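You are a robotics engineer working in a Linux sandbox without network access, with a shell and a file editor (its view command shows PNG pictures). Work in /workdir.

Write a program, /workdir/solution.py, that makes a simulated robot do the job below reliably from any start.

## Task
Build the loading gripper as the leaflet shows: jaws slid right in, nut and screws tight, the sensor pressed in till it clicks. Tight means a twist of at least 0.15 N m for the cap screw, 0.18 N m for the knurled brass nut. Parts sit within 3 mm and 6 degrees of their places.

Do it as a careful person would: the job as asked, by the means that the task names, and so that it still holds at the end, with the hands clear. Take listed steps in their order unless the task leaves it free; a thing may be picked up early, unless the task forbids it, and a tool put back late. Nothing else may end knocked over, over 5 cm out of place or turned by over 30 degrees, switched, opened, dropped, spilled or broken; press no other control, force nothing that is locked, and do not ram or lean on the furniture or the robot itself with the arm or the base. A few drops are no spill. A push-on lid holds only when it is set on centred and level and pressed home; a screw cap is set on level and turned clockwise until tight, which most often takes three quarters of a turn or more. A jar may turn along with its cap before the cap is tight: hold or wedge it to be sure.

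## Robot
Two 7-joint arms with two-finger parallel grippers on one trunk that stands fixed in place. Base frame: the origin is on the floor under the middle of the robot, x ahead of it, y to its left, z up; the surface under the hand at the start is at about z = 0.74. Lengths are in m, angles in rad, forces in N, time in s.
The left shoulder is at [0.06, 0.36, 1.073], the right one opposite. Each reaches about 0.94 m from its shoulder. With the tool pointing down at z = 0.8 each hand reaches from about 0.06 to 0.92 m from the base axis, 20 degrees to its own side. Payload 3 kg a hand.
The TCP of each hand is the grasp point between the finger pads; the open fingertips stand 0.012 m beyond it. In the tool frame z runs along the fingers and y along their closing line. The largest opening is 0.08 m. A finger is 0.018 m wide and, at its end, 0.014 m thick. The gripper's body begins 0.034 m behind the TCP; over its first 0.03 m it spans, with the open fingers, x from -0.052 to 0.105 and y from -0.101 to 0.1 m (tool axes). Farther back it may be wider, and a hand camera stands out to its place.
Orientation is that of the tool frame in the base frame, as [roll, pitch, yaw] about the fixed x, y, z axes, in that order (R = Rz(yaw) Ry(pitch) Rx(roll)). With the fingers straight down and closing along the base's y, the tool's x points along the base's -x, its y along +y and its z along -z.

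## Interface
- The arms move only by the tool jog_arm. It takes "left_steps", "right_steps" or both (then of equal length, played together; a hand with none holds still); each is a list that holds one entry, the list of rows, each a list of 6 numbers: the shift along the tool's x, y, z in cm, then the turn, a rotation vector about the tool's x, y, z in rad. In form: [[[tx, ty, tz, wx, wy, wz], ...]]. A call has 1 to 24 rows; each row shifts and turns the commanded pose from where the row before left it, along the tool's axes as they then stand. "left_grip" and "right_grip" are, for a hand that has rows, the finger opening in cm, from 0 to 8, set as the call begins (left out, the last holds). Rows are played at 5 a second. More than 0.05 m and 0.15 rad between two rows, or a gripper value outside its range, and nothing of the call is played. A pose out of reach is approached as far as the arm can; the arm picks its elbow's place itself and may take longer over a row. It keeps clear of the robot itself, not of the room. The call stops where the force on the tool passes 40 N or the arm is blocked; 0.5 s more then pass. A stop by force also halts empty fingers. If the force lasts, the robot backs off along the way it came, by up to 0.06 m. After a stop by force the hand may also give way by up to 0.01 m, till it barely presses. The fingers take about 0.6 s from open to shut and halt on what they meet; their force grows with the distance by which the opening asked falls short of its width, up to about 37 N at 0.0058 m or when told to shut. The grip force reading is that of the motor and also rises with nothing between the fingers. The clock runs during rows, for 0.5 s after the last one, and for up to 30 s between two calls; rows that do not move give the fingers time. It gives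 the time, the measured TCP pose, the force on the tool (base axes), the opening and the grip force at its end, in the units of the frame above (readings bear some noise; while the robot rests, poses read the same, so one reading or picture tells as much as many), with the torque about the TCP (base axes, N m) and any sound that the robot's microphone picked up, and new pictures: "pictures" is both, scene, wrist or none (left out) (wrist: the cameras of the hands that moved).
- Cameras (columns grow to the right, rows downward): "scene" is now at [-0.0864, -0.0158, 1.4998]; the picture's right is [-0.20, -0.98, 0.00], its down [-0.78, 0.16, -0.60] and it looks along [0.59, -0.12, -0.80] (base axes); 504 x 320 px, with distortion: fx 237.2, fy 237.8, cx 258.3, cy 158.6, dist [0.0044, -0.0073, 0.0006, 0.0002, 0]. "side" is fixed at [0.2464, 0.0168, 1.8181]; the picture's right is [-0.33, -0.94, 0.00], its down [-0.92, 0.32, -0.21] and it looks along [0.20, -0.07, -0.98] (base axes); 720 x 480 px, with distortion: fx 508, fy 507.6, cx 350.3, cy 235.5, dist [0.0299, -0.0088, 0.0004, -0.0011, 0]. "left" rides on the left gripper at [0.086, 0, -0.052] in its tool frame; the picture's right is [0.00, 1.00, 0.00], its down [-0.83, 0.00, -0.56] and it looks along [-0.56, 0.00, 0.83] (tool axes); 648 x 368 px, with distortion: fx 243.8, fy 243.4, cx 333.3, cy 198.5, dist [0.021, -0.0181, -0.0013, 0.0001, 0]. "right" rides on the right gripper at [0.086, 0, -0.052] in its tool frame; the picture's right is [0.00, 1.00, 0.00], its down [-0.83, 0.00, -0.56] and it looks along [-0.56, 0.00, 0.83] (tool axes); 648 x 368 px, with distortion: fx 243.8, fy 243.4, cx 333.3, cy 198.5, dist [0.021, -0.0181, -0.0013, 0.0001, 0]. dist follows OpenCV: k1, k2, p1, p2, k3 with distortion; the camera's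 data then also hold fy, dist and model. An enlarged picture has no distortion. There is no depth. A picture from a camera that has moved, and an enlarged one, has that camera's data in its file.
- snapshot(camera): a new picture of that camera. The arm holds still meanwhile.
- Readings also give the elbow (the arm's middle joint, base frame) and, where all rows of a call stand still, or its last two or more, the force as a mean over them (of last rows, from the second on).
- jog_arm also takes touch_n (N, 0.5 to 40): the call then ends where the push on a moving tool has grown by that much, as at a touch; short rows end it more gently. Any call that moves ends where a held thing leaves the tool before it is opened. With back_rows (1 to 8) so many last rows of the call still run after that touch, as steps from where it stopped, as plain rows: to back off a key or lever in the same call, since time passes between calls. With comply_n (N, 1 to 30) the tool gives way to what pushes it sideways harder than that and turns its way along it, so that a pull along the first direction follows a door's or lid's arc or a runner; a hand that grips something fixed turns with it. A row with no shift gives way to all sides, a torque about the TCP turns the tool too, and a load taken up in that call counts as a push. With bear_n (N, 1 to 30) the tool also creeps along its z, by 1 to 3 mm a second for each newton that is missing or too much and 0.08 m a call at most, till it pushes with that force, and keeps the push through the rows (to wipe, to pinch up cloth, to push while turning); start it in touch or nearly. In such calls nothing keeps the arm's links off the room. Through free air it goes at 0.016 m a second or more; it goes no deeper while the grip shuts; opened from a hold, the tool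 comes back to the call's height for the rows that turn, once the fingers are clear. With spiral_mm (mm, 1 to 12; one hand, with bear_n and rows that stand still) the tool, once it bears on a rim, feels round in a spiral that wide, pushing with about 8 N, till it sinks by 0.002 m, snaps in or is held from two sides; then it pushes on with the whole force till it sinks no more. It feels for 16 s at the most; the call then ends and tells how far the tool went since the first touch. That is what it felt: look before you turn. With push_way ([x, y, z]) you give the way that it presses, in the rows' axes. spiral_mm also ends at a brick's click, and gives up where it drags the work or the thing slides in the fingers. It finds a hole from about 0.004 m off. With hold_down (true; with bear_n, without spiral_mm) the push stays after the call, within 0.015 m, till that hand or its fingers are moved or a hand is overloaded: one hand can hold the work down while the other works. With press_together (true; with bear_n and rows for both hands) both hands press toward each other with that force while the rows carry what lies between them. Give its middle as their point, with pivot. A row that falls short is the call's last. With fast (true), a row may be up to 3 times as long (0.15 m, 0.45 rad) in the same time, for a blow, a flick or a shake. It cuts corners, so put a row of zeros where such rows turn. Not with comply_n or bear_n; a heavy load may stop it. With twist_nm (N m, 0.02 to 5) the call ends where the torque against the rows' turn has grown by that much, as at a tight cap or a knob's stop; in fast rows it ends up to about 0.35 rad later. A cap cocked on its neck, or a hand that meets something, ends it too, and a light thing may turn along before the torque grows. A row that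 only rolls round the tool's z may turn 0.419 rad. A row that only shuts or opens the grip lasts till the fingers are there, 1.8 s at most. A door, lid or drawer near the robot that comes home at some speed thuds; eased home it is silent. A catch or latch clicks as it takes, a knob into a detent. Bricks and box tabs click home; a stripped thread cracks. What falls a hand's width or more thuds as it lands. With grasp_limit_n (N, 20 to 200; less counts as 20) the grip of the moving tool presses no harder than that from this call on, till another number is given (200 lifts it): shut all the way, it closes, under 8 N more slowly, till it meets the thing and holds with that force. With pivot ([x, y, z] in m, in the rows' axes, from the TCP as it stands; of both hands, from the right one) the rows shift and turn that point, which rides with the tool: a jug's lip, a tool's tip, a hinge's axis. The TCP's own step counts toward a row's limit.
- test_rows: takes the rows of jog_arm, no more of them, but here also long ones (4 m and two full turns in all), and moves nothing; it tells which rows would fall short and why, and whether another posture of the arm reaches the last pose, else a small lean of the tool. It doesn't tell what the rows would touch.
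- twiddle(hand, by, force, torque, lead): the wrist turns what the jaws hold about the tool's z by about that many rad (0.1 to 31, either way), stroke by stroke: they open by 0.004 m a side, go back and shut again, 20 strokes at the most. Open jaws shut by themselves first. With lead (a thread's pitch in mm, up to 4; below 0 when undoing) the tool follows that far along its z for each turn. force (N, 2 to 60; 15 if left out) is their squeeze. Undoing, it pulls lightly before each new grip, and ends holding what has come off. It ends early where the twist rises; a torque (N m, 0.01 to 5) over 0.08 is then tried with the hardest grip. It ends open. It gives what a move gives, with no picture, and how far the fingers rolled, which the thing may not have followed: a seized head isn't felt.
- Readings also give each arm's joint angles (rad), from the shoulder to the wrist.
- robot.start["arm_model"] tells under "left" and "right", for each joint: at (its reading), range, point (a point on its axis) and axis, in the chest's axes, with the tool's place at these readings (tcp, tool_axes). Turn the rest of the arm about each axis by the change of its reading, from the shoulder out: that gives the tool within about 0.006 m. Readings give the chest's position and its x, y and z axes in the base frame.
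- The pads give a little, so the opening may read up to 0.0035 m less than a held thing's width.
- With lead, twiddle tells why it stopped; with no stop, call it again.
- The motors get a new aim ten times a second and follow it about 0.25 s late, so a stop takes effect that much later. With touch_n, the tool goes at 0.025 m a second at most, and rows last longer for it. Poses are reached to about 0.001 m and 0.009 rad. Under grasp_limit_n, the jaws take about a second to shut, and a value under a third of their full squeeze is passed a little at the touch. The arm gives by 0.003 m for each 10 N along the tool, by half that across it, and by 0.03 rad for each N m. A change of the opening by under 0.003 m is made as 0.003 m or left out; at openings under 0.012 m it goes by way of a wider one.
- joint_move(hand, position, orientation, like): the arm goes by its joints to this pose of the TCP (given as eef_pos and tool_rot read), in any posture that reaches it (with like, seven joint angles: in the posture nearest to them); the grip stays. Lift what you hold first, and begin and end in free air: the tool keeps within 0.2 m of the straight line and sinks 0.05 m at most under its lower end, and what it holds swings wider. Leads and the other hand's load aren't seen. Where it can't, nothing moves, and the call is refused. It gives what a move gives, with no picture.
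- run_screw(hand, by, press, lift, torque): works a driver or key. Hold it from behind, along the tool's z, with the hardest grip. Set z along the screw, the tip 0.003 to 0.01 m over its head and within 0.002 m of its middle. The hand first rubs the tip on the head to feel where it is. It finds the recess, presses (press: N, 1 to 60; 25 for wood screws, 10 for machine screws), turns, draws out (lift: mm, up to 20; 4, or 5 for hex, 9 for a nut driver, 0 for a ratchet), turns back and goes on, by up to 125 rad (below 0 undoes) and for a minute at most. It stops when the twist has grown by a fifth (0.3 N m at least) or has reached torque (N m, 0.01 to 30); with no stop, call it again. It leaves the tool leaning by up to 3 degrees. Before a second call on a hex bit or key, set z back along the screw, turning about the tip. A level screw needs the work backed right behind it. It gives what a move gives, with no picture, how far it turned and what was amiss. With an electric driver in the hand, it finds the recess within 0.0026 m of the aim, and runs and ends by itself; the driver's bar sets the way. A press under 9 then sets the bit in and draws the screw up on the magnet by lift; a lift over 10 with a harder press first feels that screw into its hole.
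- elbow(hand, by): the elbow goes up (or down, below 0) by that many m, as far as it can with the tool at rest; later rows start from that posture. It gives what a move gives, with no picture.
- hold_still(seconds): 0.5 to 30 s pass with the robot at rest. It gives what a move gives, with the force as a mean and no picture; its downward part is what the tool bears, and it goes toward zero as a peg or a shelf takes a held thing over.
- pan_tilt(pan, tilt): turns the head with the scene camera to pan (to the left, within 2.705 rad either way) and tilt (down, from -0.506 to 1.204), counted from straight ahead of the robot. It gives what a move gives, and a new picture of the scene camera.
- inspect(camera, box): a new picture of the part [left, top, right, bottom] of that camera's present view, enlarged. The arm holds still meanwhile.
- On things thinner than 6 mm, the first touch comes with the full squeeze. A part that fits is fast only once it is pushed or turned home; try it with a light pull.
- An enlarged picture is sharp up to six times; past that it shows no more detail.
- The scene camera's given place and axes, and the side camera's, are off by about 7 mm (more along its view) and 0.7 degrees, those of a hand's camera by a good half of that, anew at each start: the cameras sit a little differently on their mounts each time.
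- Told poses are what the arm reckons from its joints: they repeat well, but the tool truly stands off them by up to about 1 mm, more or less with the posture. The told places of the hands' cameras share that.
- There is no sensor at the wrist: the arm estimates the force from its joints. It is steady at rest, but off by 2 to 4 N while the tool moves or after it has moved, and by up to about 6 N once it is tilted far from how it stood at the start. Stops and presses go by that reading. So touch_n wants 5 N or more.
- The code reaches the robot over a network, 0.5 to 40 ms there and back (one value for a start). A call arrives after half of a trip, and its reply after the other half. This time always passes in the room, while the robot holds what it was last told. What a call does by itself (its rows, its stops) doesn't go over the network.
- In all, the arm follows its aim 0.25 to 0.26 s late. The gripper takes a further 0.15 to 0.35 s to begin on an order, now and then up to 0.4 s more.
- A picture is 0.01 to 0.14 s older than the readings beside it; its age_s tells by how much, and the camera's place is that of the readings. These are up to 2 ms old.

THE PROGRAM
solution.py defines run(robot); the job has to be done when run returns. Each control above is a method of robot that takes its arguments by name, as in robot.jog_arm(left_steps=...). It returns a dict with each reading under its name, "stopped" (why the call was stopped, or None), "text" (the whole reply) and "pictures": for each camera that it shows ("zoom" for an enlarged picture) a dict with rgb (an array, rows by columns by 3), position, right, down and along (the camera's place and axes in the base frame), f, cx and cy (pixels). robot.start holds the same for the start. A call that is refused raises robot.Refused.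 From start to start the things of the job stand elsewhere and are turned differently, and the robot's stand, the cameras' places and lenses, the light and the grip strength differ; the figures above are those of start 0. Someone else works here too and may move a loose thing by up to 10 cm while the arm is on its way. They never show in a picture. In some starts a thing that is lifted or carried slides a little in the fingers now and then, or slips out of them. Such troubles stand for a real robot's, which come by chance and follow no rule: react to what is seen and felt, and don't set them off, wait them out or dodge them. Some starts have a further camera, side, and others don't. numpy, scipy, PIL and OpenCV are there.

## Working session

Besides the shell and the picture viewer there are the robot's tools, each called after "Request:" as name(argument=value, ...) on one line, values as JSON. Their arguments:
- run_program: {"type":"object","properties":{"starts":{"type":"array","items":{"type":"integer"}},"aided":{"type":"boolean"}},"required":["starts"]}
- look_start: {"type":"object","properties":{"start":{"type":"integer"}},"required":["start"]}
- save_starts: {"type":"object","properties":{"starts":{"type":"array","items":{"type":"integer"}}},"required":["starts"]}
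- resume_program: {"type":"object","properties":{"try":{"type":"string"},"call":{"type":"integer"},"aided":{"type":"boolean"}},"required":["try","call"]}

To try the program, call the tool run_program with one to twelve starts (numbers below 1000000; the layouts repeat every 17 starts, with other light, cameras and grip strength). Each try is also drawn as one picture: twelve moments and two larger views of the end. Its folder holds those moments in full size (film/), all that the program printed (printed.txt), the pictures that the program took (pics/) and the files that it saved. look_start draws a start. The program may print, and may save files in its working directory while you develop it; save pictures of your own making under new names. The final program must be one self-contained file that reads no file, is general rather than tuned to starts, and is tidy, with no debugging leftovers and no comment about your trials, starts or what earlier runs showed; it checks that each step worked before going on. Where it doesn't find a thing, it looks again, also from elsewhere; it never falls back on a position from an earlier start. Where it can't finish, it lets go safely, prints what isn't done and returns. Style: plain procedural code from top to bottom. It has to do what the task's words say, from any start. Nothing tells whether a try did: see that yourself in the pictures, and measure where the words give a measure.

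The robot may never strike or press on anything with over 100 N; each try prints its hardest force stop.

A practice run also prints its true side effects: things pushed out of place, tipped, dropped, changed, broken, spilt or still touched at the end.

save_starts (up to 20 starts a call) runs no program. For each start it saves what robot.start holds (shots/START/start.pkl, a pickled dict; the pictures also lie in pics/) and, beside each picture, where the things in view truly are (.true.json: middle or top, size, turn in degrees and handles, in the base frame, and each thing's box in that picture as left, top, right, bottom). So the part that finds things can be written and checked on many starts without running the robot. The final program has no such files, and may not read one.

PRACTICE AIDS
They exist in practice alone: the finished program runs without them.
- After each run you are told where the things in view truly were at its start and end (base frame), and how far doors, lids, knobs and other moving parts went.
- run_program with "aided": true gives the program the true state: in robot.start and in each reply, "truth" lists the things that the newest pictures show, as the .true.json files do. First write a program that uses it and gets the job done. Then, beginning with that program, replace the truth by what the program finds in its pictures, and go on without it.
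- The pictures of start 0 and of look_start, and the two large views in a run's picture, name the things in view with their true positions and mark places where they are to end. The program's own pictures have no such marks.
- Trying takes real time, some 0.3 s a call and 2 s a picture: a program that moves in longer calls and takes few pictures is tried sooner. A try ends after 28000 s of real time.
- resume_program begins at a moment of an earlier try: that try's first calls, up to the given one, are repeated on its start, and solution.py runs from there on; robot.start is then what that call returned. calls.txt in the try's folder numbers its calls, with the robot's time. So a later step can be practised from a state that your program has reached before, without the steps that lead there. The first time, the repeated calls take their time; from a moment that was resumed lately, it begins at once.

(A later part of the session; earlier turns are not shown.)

View /workdir/v/a.png

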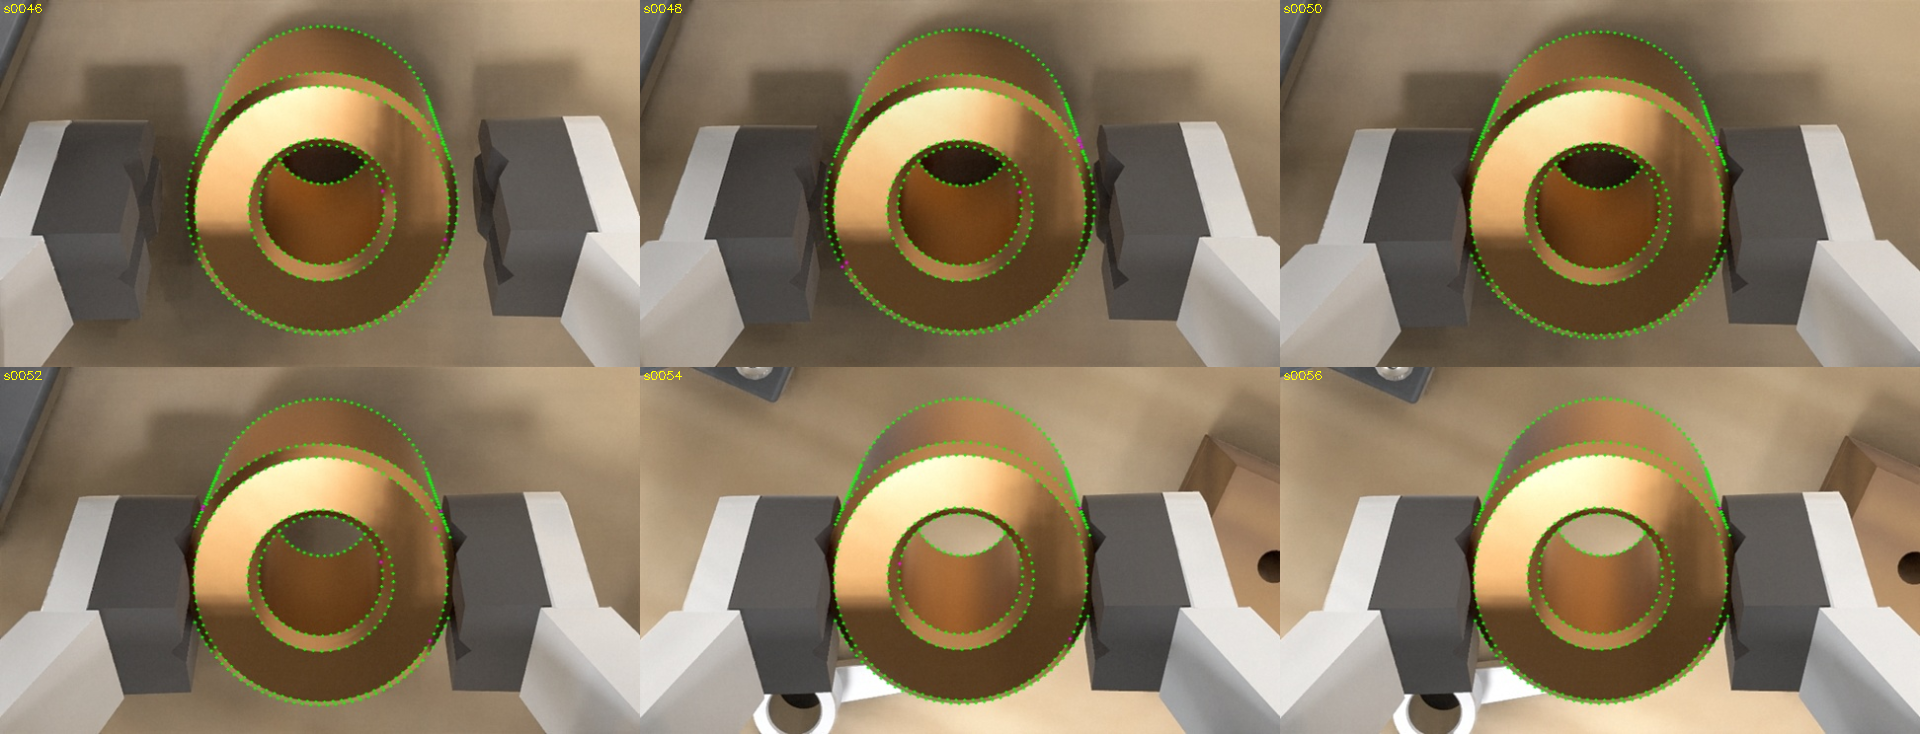

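```bash
cd /workdir; ls -la . src dev; wc -l src/*.py; cat src/10_geometry.py src/20_shapes.py
```

```text
.:
total 116
drwxr-xr-x  9 agent agent  4096 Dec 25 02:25 .
drwxr-xr-x 22 root  root   4096 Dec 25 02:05 ..
drwxr-xr-x  2 agent agent  4096 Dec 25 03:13 dev
drwxr-xr-x  2 agent agent  4096 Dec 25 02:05 pics
drwxr-xr-x 32 agent agent  4096 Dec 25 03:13 runs
drwxr-xr-x 19 agent agent  4096 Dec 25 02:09 shots
-rw-r--r--  1 agent agent 76496 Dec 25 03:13 solution.py
drwxr-xr-x  2 agent agent  4096 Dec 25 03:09 src
drwxr-xr-x  3 agent agent  4096 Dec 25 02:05 start0
-rw-r--r--  1 agent agent   497 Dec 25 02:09 tools_tmp.py
drwxr-xr-x  2 agent agent  4096 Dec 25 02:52 v

dev:
total 104
drwxr-xr-x 2 agent agent 4096 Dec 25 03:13 .
drwxr-xr-x 9 agent agent 4096 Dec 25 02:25 ..
-rw-r--r-- 1 agent agent 1473 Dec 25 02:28 ba.py
-rwxr-xr-x 1 agent agent  196 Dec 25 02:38 build.sh
-rw-r--r-- 1 agent agent 1820 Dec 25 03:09 debug.py
-rw-r--r-- 1 agent agent 4475 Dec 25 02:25 dims.py
-rw-r--r-- 1 agent agent 5306 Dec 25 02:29 dims2.py
-rw-r--r-- 1 agent agent 2415 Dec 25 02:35 dims3.py
-rw-r--r-- 1 agent agent 1420 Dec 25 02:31 e1.py
-rw-r--r-- 1 agent agent  832 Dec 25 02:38 e2.py
-rw-r--r-- 1 agent agent  117 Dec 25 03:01 e3.py
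-rw-r--r-- 1 agent agent  500 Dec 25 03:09 e4.py
-rw-r--r-- 1 agent agent 1152 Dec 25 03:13 e5.py
-rw-r--r-- 1 agent agent 1923 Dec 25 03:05 env.py
-rw-r--r-- 1 agent agent 4285 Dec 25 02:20 lib0.py
-rw-r--r-- 1 agent agent  662 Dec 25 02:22 meas.py
-rwxr-xr-x 1 agent agent  647 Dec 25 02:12 mont.py
-rw-r--r-- 1 agent agent  290 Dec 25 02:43 t1.py
-rw-r--r-- 1 agent agent 2744 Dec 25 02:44 t2.py
-rw-r--r-- 1 agent agent 2057 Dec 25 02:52 t3.py
-rw-r--r-- 1 agent agent  564 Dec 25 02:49 t4.py
-rw-r--r-- 1 agent agent 1378 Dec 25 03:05 t5.py
-rw-r--r-- 1 agent agent 1050 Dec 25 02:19 t_body.py

src:
total 100
drwxr-xr-x 2 agent agent  4096 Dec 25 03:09 .
drwxr-xr-x 9 agent agent  4096 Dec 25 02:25 ..
-rw-r--r-- 1 agent agent  1462 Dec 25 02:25 10_geometry.py
-rw-r--r-- 1 agent agent  3596 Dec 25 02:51 20_shapes.py
-rw-r--r-- 1 agent agent  6748 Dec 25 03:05 25_parts.py
-rw-r--r-- 1 agent agent  6765 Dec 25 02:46 30_fit.py
-rw-r--r-- 1 agent agent 15217 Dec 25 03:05 35_find.py
-rw-r--r-- 1 agent agent  6822 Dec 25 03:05 40_arm.py
-rw-r--r-- 1 agent agent  6331 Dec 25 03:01 45_room.py
-rw-r--r-- 1 agent agent  6086 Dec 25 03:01 50_look.py
-rw-r--r-- 1 agent agent 10155 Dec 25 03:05 55_plan.py
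-rw-r--r-- 1 agent agent  8730 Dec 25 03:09 60_carry.py
-rw-r--r-- 1 agent agent  1612 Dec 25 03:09 70_steps.py
   68 src/10_geometry.py
   85 src/20_shapes.py
  162 src/25_parts.py
  122 src/30_fit.py
  266 src/35_find.py
  153 src/40_arm.py
  121 src/45_room.py
  121 src/50_look.py
  160 src/55_plan.py
  190 src/60_carry.py
   39 src/70_steps.py
 1487 total
import cv2
import numpy as np
from scipy.optimize import least_squares
from scipy.spatial import ConvexHull, cKDTree
from scipy.spatial.transform import Rotation

MM = 0.001
DEG = np.pi / 180
X, Y, Z = np.eye(3)


# ---------------------------------------------------------------- poses (4 x 4 matrices)

def shift(x=0.0, y=0.0, z=0.0):
    pose = np.eye(4)
    pose[:3, 3] = x, y, z
    return pose


def turn(rotvec):
    pose = np.eye(4)
    pose[:3, :3] = cv2.Rodrigues(np.array(rotvec, float))[0]
    return pose


def nudge(six):
    """Pose made of a shift and a rotation vector."""
    return shift(*six[:3]) @ turn(six[3:])


def inv(pose):
    out = np.eye(4)
    out[:3, :3] = pose[:3, :3].T
    out[:3, 3] = -pose[:3, :3].T @ pose[:3, 3]
    return out


def rotvec(pose):
    return Rotation.from_matrix(pose[:3, :3]).as_rotvec()


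def gap(a, b):
    """Shift and rotation vector that lead from a to b, in a's axes."""
    step = inv(a) @ b
    return np.r_[step[:3, 3], rotvec(step)]


def apply(pose, points):
    return np.asarray(points) @ pose[:3, :3].T + pose[:3, 3]


def unit(v):
    return v / (np.linalg.norm(v, axis=-1, keepdims=True) + 1e-12)


def heading(pose):
    return np.arctan2(pose[1, 0], pose[0, 0])


def wrap(angle, period=2 * np.pi):
    return (angle + period / 2) % period - period / 2


def placed(pose, point):
    """The same orientation at another place."""
    out = pose.copy()
    out[:3, 3] = point
    return out


# ---------------------------------------------------------------- shapes of the things (given in mm)
# A shape holds sample points on its sharp edges, rows for the outlines of its round faces,
# convex solids with their colours, and a filling of points inside them.

def new_shape(step=1.0):
    return {'step': step, 'edges': [], 'rounds': [], 'solids': []}


def add_line(shape, a, b):
    a, b = np.array(a, float), np.array(b, float)
    n = max(1, int(np.linalg.norm(b - a) / shape['step']))
    for s in (np.arange(n) + 0.5) / n:
        shape['edges'].append(np.r_[(a + s * (b - a)) * MM, unit(b - a)])


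def add_path(shape, points, closed=True):
    points = list(points)
    for a, b in zip(points, points[1:] + points[:1] if closed else points[1:]):
        add_line(shape, a, b)


def add_circle(shape, r, z, x=0.0, y=0.0, step=None):
    n = max(16, int(2 * np.pi * r / (step or shape['step'])))
    for a in np.arange(n) * 2 * np.pi / n:
        c, s = np.cos(a), np.sin(a)
        shape['edges'].append(np.array([(x + r * c) * MM, (y + r * s) * MM, z * MM, -s, c, 0]))


def add_solid(shape, points, colour):
    points = np.array(points, float) * MM
    hull = ConvexHull(points)
    planes = np.unique(np.round(hull.equations, 6), axis=0)
    shape['solids'].append({'points': points[hull.vertices], 'planes': planes, 'colour': colour})


def add_box(shape, xs, ys, zs, colour):
    add_solid(shape, [(x, y, z) for x in xs for y in ys for z in zs], colour)


def add_prism(shape, low, high, colour):
    """Convex prism between two outlines, with all its edges."""
    add_path(shape, low)
    add_path(shape, high)
    for a, b in zip(low, high):
        add_line(shape, a, b)
    add_solid(shape, list(low) + list(high), colour)


def add_round(shape, profile, colour, x=0.0, y=0.0, rims=None):
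    """Convex turned piece from (radius, height) pairs, bottom first; rims picks its sharp circles."""
    for i in range(len(profile)) if rims is None else rims:
        add_circle(shape, *profile[i], x, y)
    for (r0, z0), (r1, z1) in zip(profile, profile[1:]):
        normal = unit(np.array([z1 - z0, r0 - r1], float))
        n = int((z1 - z0) / shape['step'])
        for s in (np.arange(n) + 0.5) / max(n, 1):
            shape['rounds'].append(np.r_[np.array([x, y, z0 + s * (z1 - z0), r0 + s * (r1 - r0)]) * MM, normal])
    around = np.arange(20) * np.pi / 10
    add_solid(shape, [(x + r * np.cos(a), y + r * np.sin(a), z) for r, z in profile for a in around], colour)


def level(outline, z):
    return [(x, y, z) for x, y in outline]


def spun(outline, angle):
    c, s = np.cos(angle), np.sin(angle)
    return [(c * x - s * y, s * x + c * y) for x, y in outline]


def finish(shape):
    shape['edges'] = np.array(shape['edges']).reshape(-1, 6)
    shape['rounds'] = np.array(shape['rounds']).reshape(-1, 6)
    shape['corners'] = np.vstack([solid['points'] for solid in shape['solids']])
    shape['middle'] = (shape['corners'].min(0) + shape['corners'].max(0)) / 2
    shape['radius'] = np.linalg.norm(shape['corners'] - shape['middle'], axis=1).max()
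    cloud = np.random.default_rng(0).uniform(shape['corners'].min(0), shape['corners'].max(0), (3000, 3))
    colours = np.full(len(cloud), '', object)
    for solid in shape['solids']:
        colours[(cloud @ solid['planes'][:, :3].T + solid['planes'][:, 3]).max(1) < 0] = solid['colour']
    cloud, colours = cloud[colours != ''][:60], colours[colours != ''][:60]
    shape['filling'] = {colour: cloud[colours == colour] for colour in sorted(set(colours), key=list(colours).count)[::-1]}
    return shape
```

```bash
cd /workdir; cat src/25_parts.py src/30_fit.py src/40_arm.py
```

```text
CHUCK_FLOOR = 55.2 * MM
HOLDER_OUT = 101.5 * MM


def chuck_shape():
    """The round body; z = 0 is the floor of its slots, x runs out along one of them."""
    shape = new_shape(2.0)
    add_round(shape, [(76, -7.6), (76, -0.8), (75.2, 0)], 'slate', rims=[0, 1])
    add_round(shape, [(64, -55.2), (64, -8)], 'slate', rims=[])
    add_round(shape, [(7, 0), (7, 49.5), (6, 50.5)], 'steel', rims=[1])
    add_round(shape, [(4, 50.5), (4, 62.1), (3, 63.1)], 'steel', rims=[2])
    for k in range(3):
        for half, inner, z0, z1 in ((13.7, 20.5, 0, 7.05), (9.6, 17.3, 7.05, 14.1)):
            a = np.arcsin(half / 63.9)
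            arc = [(63.9 * np.cos(t), 63.9 * np.sin(t)) for t in np.linspace(a, 120 * DEG - a, 25)]
            outline = spun([(inner, half)] + arc + spun([(inner, -half)], 120 * DEG), k * 120 * DEG)
            add_solid(shape, level(outline[::2], z0) + level(outline[::2], z1)
                      + level([outline[1], outline[-2]], z0) + level([outline[1], outline[-2]], z1), 'slate')
            add_path(shape, level(outline, z0))
            if z0:
                add_path(shape, level(outline, z1))
            for corner in outline[:2] + outline[-2:]:
                add_line(shape, corner + (z0,), corner + (z1,))
    return finish(shape)


def holder_shape():
    """The sensor's socket; x points away from the body."""
    shape = new_shape()
    add_round(shape, [(11, 0), (11, 53.2), (10.2, 54)], 'slate', rims=[1])
    add_circle(shape, 7.6, 54)
    add_circle(shape, 6.3, 52.7)
    return finish(shape)


def plate_shape():
    """The base plate with the socket's arm, in the socket's axes."""
    shape = new_shape(3.0)
    outline = [(x - 101.5, y) for x, y in spun([(69, 69), (-69, 69), (-69, -69), (69, -69)], -120 * DEG)]
    add_prism(shape, level(outline, 0), level(outline, 10), 'slate')
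    add_box(shape, (-40, 0), (-7, 7), (0, 17), 'slate')
    return finish(shape)


def sleeve_shape(radius, height, colour):
    shape = new_shape()
    add_round(shape, [(radius - 1.2, 0), (radius, 1.2), (radius, height - 1.2), (radius - 1.2, height)], colour)
    for z, into in ((0, 1.2), (height, -1.2)):
        add_circle(shape, 8.55, z)
        add_circle(shape, 7.35, z + into)
    shape['solids'] = []
    for k in range(10):
        add_solid(shape, [(r * np.cos(a), r * np.sin(a), z) for a in (2 * k + np.array([-0.3, 1, 2.3])) * 18 * DEG
                          for r, z in ((7.9, 1.2), (9.1, 0), (radius - 1.2, 0), (radius, 1.2), (radius, height - 1.2),
                                       (radius - 1.2, height), (9.1, height), (7.9, height - 1.2))
                          if r > 10 or abs(a - (2 * k + 1) * 18 * DEG) > 0.1], colour)
    return finish(shape)


def nut_shape():
    shape = new_shape()
    add_round(shape, [(12.5, 0), (13.3, 1), (13.3, 11), (12.5, 12)], 'brass', rims=[0, 3])
    add_circle(shape, 4.85, 0)
    add_circle(shape, 4.85, 12)
    return finish(shape)


def star_shape():
    shape = new_shape()
    add_round(shape, [(11.5, 0), (11.5, 13)], 'steel')
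    add_circle(shape, 7.6, 0)
    add_circle(shape, 7.6, 13)
    for k in range(3):
        outline = spun([(9, 5.3), (43.4, 4.2), (45.1, 2.1), (45.1, -2.1), (43.4, -4.2), (9, -5.3)], k * 120 * DEG)
        add_prism(shape, level(outline, 0), level(outline, 5.2), 'steel')
    return finish(shape)


def jaw_shape():
    """x runs from the nose to the end with the pin."""
    shape = new_shape()
    for half, nose, z0, z1 in ((12.8, 11.3, 0, 6.1), (9.05, 7, 6.1, 27)):
        outline = [(26, half), (-22, half), (-26, nose), (-26, -nose), (-22, -half), (26, -half)]
        add_prism(shape, level(outline, z0), level(outline, z1), 'steel')
    add_circle(shape, 4, 27, x=6, step=0.5)
    add_round(shape, [(3, 27), (3, 32.7), (1.7, 34)], 'steel', x=19)
    return finish(shape)


def finger_shape():
    """The origin lies under the screw hole, x runs from the upright to the pin hole."""
    shape = new_shape()
    outline = [(20, 0), (20, 9.5), (-16.9, 9.5), (-16.9, 39.6), (-20.9, 50), (-26, 50), (-26, 0)]
    for y in (-11, 11):
        add_path(shape, [(x, y, z) for x, z in outline])
    for x, z in outline:
        add_line(shape, (x, -11, z), (x, 11, z))
    add_box(shape, (-26, 20), (-11, 11), (0, 9.5), 'red')
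    add_solid(shape, [(x, y, z) for x, z in outline[3:] + [(-16.9, 0)] for y in (-11, 11)], 'red')
    pad = [(-26, 9.1), (-27.4, 9.1), (-27.4, -9.1), (-26, -9.1)]
    add_prism(shape, level(pad, 34.3), level(pad, 49.3), 'steel')
    for z in (0, 9.5):
        add_circle(shape, 4.45, z, step=0.6)
        add_circle(shape, 3.3, z, x=13, step=0.6)
    return finish(shape)


def screw_shape():
    shape = new_shape(0.5)
    add_round(shape, [(2.7, 0), (3.9, 1.3), (3.9, 17)], 'black', rims=[0])
    add_round(shape, [(6.5, 17), (6.5, 25)], 'black')
    return finish(shape)


def sensor_shape():
    shape = new_shape(0.7)
    add_round(shape, [(4.4, 0), (6, 1.5), (6, 21.1)], 'steel', rims=[0, 1])
    add_round(shape, [(9.5, 21.1), (9.5, 25.1)], 'steel')
    add_round(shape, [(7.9, 25.1), (7.9, 43.6), (5.2, 46)], 'green', rims=[0, 2])
    return finish(shape)


RACK_TOP = 28
SCREW_HOLES = (-65, -25, 15)
SENSOR_HOLE = 62


def rack_shape():
    shape = new_shape(2.0)
    outline = [(85, 20), (-85, 20), (-85, -20), (85, -20)]
    add_prism(shape, level(outline, 0), level(outline, RACK_TOP), 'wood')
    for x in SCREW_HOLES:
        add_circle(shape, 4.26, RACK_TOP, x=x, step=0.6)
    add_circle(shape, 6.5, RACK_TOP, x=SENSOR_HOLE, step=0.6)
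    return finish(shape)


def key_shape():
    """The hex key upright in its stand."""
    shape = new_shape(2.0)
    outline = [(25, 25), (-25, 25), (-25, -25), (25, -25)]
    add_prism(shape, level(outline, 0), level(outline, 40), 'steel')
    add_round(shape, [(3.1, 40), (3.1, 93)], 'black', rims=[])
    outline = [(35, 8.5), (-35, 8.5), (-35, -8.5), (35, -8.5)]
    add_prism(shape, level(outline, 93.5), level(outline, 110.5), 'orange')
    return finish(shape)


def leaflet_shape():
    """The origin is the middle of its lower edge, x points behind it."""
    shape = new_shape(5.0)
    add_solid(shape, [(x, y, z) for x, z in ((0, 0), (134, 266), (193, 0)) for y in (-210, 210)], 'paper')
    add_path(shape, [(134, -210, 266), (0, -210, 0), (0, 210, 0), (134, 210, 266)], closed=False)
    return finish(shape)


SHAPES = {'chuck': chuck_shape(), 'holder': holder_shape(), 'plate': plate_shape(), 'rack': rack_shape(),
          'key': key_shape(), 'leaflet': leaflet_shape(), 'ring': sleeve_shape(16, 24, 'bronze'),
          'buffer': sleeve_shape(13, 14, 'blue'), 'nut': nut_shape(), 'star': star_shape(), 'jaw': jaw_shape(),
          'finger': finger_shape(), 'screw': screw_shape(), 'sensor': sensor_shape()}


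# ---------------------------------------------------------------- fitting a shape to a picture

def project(view, points):
    local = apply(inv(view['camera']), points)
    return local[..., :2] / np.maximum(local[..., 2:], 1e-3) * view['f'] + view['centre']


def sight(view, pixels, height):
    """Where the rays through these pixels meet the level plane at this height."""
    pixels = np.asarray(pixels, float)
    rays = np.concatenate([(pixels - view['centre']) / view['f'], np.ones(pixels.shape[:-1] + (1,))], -1)
    rays = rays @ view['camera'][:3, :3].T
    eye = view['camera'][:3, 3]
    return eye + rays * (height - eye[2]) / np.minimum(rays[..., 2:], -1e-3)


def hidden(points, eye, shape, grow):
    """Which points the shape, grown by that much, hides from the eye (all in the shape's axes)."""
    out = np.zeros(len(points), bool)
    rays = eye - points
    aside = np.linalg.norm(np.cross(shape['middle'] - points, unit(rays)), axis=1)
    near = np.flatnonzero(aside < shape['radius'] + abs(grow))
    for solid in shape['solids'] if len(near) else ():
        normals, offsets = solid['planes'][:, :3], solid['planes'][:, 3] - grow
        outside = points[near] @ normals.T + offsets
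        slope = rays[near] @ normals.T
        cross = -outside / np.where(np.abs(slope) < 1e-12, 1e-12, slope)
        enter = np.where(slope < 0, cross, 0).max(1)
        leave = np.where(slope >= 0, cross, 1).min(1)
        out[near[np.maximum(enter, 0) < np.minimum(leave, 1)]] = True
    return out


def seen_edges(view, shape, pose, others=(), thin=None):
    """Points and tangents, in the shape's axes, of the edges and outlines that this view shows."""
    eye = apply(inv(pose), view['camera'][:3, 3])
    edges = [shape['edges']]
    x, y, z, r, out, up = shape['rounds'].T
    cosine = (r - up * (eye[2] - z) / out) / (np.hypot(eye[0] - x, eye[1] - y) + 1e-9)
    for side in (-1, 1):
        a = np.arctan2(eye[1] - y, eye[0] - x) + side * np.arccos(np.clip(cosine, -1, 1))
        rows = np.c_[x + r * np.cos(a), y + r * np.sin(a), z, -up * np.cos(a), -up * np.sin(a), out]
        edges.append(rows[np.abs(cosine) < 0.97])
    edges = np.vstack(edges)
    edges = edges[::max(1, len(edges) // (2 * thin))] if thin else edges
    world = apply(pose, edges[:, :3])
    pixels = project(view, world)
    keep = (pixels > 4).all(1) & (pixels < np.array(view['rgb'].shape[1::-1]) - 5).all(1)
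    keep &= np.abs(np.sum(unit(eye - edges[:, :3]) * edges[:, 3:], axis=1)) < 0.97
    keep[keep] = ~hidden(edges[keep, :3], eye, shape, -0.12 * MM)
    for other, at in others:
        back = inv(at)
        keep[keep] = ~hidden(apply(back, world[keep]), apply(back, view['camera'][:3, 3]), other, 0.4 * MM)
    return edges[keep, :3], edges[keep, 3:]


def find_edges(view, pose, points, tangents, reach):
    """For each edge point its pixel, its normal, and the offsets and strengths of the picture's edges near it."""
    pixels = project(view, apply(pose, points))
    along = unit(project(view, apply(pose, points + 1e-4 * tangents)) - pixels)
    normals = along[:, ::-1] * [1, -1]
    steps = np.arange(-int(reach) - 2, int(reach) + 3)
    profile = 0
    for side in (-1.5, 0, 1.5):
        at = ((pixels + side * along)[:, None] + steps[:, None] * normals[:, None]).astype(np.float32)
        profile = profile + cv2.remap(view['smooth'], at, None, cv2.INTER_LINEAR, borderMode=cv2.BORDER_REPLICATE) / 3
    slope = np.linalg.norm(profile[:, 2:] - profile[:, :-2], axis=2) / 2
    left, middle, right = slope[:, :-2], slope[:, 1:-1], slope[:, 2:]
    peaks = np.where((middle > left) & (middle >= right) & (middle > view['noise']), middle, 0)
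    offsets = steps[2:-2] + 0.5 * (left - right) / np.minimum(left - 2 * middle + right, -1e-6)
    best = np.argsort(-peaks, axis=1)[:, :4]
    return pixels, normals, np.take_along_axis(offsets, best, 1), np.take_along_axis(peaks, best, 1) / view['noise']


def choose_edges(misses, strengths, spread):
    """Picks a picture edge for each point: its miss in pixels and a weight."""
    weights = np.minimum(strengths / 4, 1) * (1 + 0.15 * np.log(np.maximum(strengths, 1)))
    weights = weights * np.exp(-0.5 * np.minimum((misses / spread) ** 2, 60))
    pick = weights.argmax(1)[:, None]
    return np.take_along_axis(misses, pick, 1)[:, 0], np.take_along_axis(weights, pick, 1)[:, 0]


def fit_pose(view, shape, pose, sigmas, others=(), reach=3 * MM, axes=None):
    """Moves the pose till the shape's edges lie on the picture's.

    sigmas say how far it may shift and turn along the given axes (its own if left out).
    Returns the pose and the share of the shape's edges that were found."""
    axes = pose if axes is None else axes
    held, change, sigmas = inv(axes) @ pose, np.zeros(6), np.array(sigmas, float)
    scale = view['f'] / np.linalg.norm(view['camera'][:3, 3] - apply(pose, shape['middle']))
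    width, share = max(reach * scale, 3.0), 0.0
    while True:
        points, tangents = seen_edges(view, shape, pose, others)
        if len(points) < 12:
            return pose, 0.0
        pixels, normals, offsets, strengths = find_edges(view, pose, points, tangents, width)
        last = width <= 3.0
        for spread in (1.3, 1.0, 1.0) if last else np.geomspace(width / 1.5, max(width / 4, 1.3), 4):
            now = np.sum((project(view, apply(pose, points)) - pixels) * normals, axis=1)
            misses, weights = choose_edges(offsets - now[:, None], strengths, spread)
            slopes = np.array([np.sum((project(view, apply(axes @ nudge(change + d) @ held, points)) - pixels) * normals,
                                      axis=1) - now for d in np.eye(6) * 1e-5]).T / 1e-5 * sigmas
            trust = weights / (4 * spread ** 2)
            change += sigmas * np.linalg.solve(slopes.T @ (slopes * trust[:, None]) + np.eye(6),
                                               slopes.T @ (misses * trust) - change / sigmas)
            pose = axes @ nudge(change) @ held
            share = np.mean((np.abs(misses) < 1.5) & (weights > 0.1))
        if last:
            return pose, share
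        width = max(width / 2.2, 3.0)


def make_view(picture, correction=np.eye(4)):
    camera = np.eye(4)
    camera[:3] = np.c_[picture['right'], picture['down'], picture['along'], picture['position']]
    camera[:3, :3] = Rotation.from_matrix(camera[:3, :3]).as_matrix()
    smooth = cv2.GaussianBlur(np.float32(255 * (picture['rgb'] / 255) ** 0.8), (0, 0), 0.8)
    grain = np.median(np.linalg.norm(smooth[:, 2:] - smooth[:, :-2], axis=2)) / 2
    return {'rgb': picture['rgb'], 'smooth': smooth, 'noise': max(1.0, 1.6 * grain), 'told': camera,
            'camera': camera @ correction, 'f': picture['f'], 'centre': np.array([picture['cx'], picture['cy']])}


# ---------------------------------------------------------------- the arms

HANDS = ('left', 'right')
SIDE = {'left': 1, 'right': -1}
DOWN = np.diag([-1.0, 1.0, -1.0, 1.0])
STILL = [0.0] * 6
state = {}


class Trouble(Exception):
    """A step went wrong in a way that another go may mend."""


def call(name, **arguments):
    reply = getattr(state['robot'], name)(**arguments)
    if 'left_eef_pos' in reply:
        state['now'] = reply
    return reply


def reading(hand, name):
    return np.array(state['now'][f'{hand}_{name}'])


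def tool(hand):
    pose = shift(*reading(hand, 'eef_pos'))
    pose[:3, :3] = Rotation.from_euler('xyz', reading(hand, 'tool_rot')).as_matrix()
    return pose


def chain(hand, joints):
    """Tool poses, joint axes and joint places for rows of joint angles."""
    model = state['start']['arm_model'][hand]
    frame = np.tile(np.array(state['start']['chest axes']).T, (len(joints), 1, 1))
    origin = np.tile(state['start']['chest position'], (len(joints), 1))
    axes, places = [], []
    for axis, point, angle in zip(unit(np.array(model['axis'])), np.array(model['point']), (joints - model['at']).T):
        axes.append(frame @ axis)
        places.append(frame @ point + origin)
        skew = np.cross(np.eye(3), axis)
        frame = frame @ (np.eye(3) + np.sin(angle)[:, None, None] * skew + (1 - np.cos(angle))[:, None, None] * (skew @ skew))
        origin = places[-1] - frame @ point
    poses = np.tile(np.eye(4), (len(joints), 1, 1))
    poses[:, :3, :3] = frame @ np.array(model['tool_axes']).T
    poses[:, :3, 3] = frame @ model['tcp'] + origin
    return poses, np.stack(axes, 1), np.stack(places, 1)


def joint_range(hand):
    low, high = np.array(state['start']['arm_model'][hand]['range']).T
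    low[3] = 0.62  # short of the stretched elbow
    return low, high


def postures(hand, poses, seeds=None, rounds=36):
    """Elbow-up joint angles for the poses, and how far each stays from the joints' ends (below 0: out of reach)."""
    low, high = joint_range(hand)
    if seeds is None:
        shoulder = chain(hand, np.zeros((1, 7)))[2][0, 0]
        wrist = poses[:, :3, 3] - 0.2 * poses[:, :3, 2] - shoulder
        bearing = np.arctan2(wrist[:, 1], wrist[:, 0])
        upright = Rotation.from_rotvec(unit(np.cross(poses[:, :3, 2], -Z))
                                       * np.arccos(np.clip(-poses[:, 2, 2], -1, 1))[:, None]).apply(poses[:, :3, 1])
        roll = SIDE[hand] * (np.arctan2(-upright[:, 0], upright[:, 1]) - bearing)
        seeds = np.tile([0, 0.3, 0, 1.9, 0, 0.95, 0], (len(poses), 1))
        seeds[:, 0] = -SIDE[hand] * bearing
        seeds[:, 6] = wrap(roll - (low[6] + high[6]) / 2) + (low[6] + high[6]) / 2
    joints = np.clip(seeds, low, high)
    for i in range(rounds):
        now, axes, places = chain(hand, joints)
        spin = Rotation.from_matrix(poses[:, :3, :3] @ now[:, :3, :3].transpose(0, 2, 1)).as_rotvec()
        miss = np.c_[poses[:, :3, 3] - now[:, :3, 3], 0.3 * spin]
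        slopes = np.concatenate([np.cross(axes, now[:, None, :3, 3] - places), 0.3 * axes], 2)
        inverse = slopes @ np.linalg.inv(slopes.transpose(0, 2, 1) @ slopes + 1e-4 * np.eye(6))
        wish = np.maximum(low + 0.5 - joints, 0) - np.maximum(joints - high + 0.5, 0) - joints * [0, 0, 0.2, 0, 0.04, 0, 0]
        wish = wish[..., None] * (i < rounds - 7)
        step = (inverse @ (miss[..., None] - slopes.transpose(0, 2, 1) @ wish) + wish)[..., 0]
        joints = np.clip(joints + step / np.maximum(1, np.abs(step).max(1, keepdims=True) / 0.35), low, high)
    margin = np.minimum(joints - low, high - joints).min(1)
    return joints, np.where(np.linalg.norm(miss, axis=1) < 1 * MM, margin, -1.0)


def jog(hand, rows, opening=None, **options):
    """Plays rows of (shift in m, turn in rad) until one is stopped."""
    if opening is not None:
        options[f'{hand}_grip'] = float(np.clip(opening * 100, 0, 8))
    rows = (np.array(rows, float) * [100, 100, 100, 1, 1, 1]).tolist()
    for i in range(0, len(rows), 24):
        reply = call('jog_arm', **{f'{hand}_steps': [rows[i:i + 24]]}, **options)
        if reply['stopped'] or 'out of reach' in reply['text']:
            break
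    return reply


def rows_to(start, target, speed):
    """Rows along a straight line at about this speed (m/s)."""
    six = gap(start, target)
    n = max(1, int(np.ceil(max(np.linalg.norm(six[:3]) / min(speed / 5, 0.048), np.linalg.norm(six[3:]) / 0.14))))
    return [np.r_[turn(-six[3:] * i / n)[:3, :3] @ six[:3], six[3:]] / n for i in range(n)]


def move(hand, target, speed=0.15, **options):
    return jog(hand, rows_to(tool(hand), target, speed), **options)


def raised(pose, height):
    return shift(z=height) @ pose


def joint_move(hand, pose, joints):
    angles = Rotation.from_matrix(pose[:3, :3]).as_euler('xyz')
    try:
        reply = call('joint_move', hand=hand, position=pose[:3, 3].tolist(), orientation=angles.tolist(), like=joints.tolist())
    except state['robot'].Refused as refusal:
        raise Trouble(f'a move was refused: {refusal}')
    if np.linalg.norm(gap(tool(hand), pose)[:3]) > 10 * MM:
        raise Trouble(f'a move fell short: {reply["stopped"]}')


# ---------------------------------------------------------------- the hand cameras

def hand_camera(hand, pose=None):
    """The unenlarged view from this tool pose, without a picture."""
    picture = state['start']['pictures'][hand]
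    return {'camera': (tool(hand) if pose is None else pose) @ state['mount'][hand], 'f': picture['f'],
            'centre': np.array([picture['cx'], picture['cy']]), 'size': np.array(picture['rgb'].shape[1::-1])}


def photograph(hand, box):
    picture = call('inspect', camera=hand, box=[int(round(edge)) for edge in box])['pictures']['zoom']
    view = make_view(picture)
    view.update(hand=hand, tool=tool(hand), opening=float(reading(hand, 'width')), camera=tool(hand) @ state['mount'][hand])
    return view


def zoom_on(hand, points, margin):
    """An enlarged picture that holds these points with a margin (m) round them."""
    whole = hand_camera(hand)
    pixels = project(whole, points)
    pad = margin * whole['f'] / np.linalg.norm(np.mean(points, 0) - whole['camera'][:3, 3])
    low = np.clip(pixels.min(0) - pad, 0, whole['size'])
    high = np.clip(pixels.max(0) + pad, 0, whole['size'])
    half = whole['size'] / 2 * np.clip(((high - low) / whole['size']).max(), 1 / 6, 1)
    middle = np.clip((low + high) / 2, half, whole['size'] - half)
    return photograph(hand, np.r_[middle - half, middle + half])


def begin(robot):
    state.update(robot=robot, start=robot.start, now=robot.start, table=0.74, things=[], mount={}, held={}, wood={})
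    for hand in HANDS:
        state['mount'][hand] = inv(tool(hand)) @ make_view(robot.start['pictures'][hand])['camera']
```

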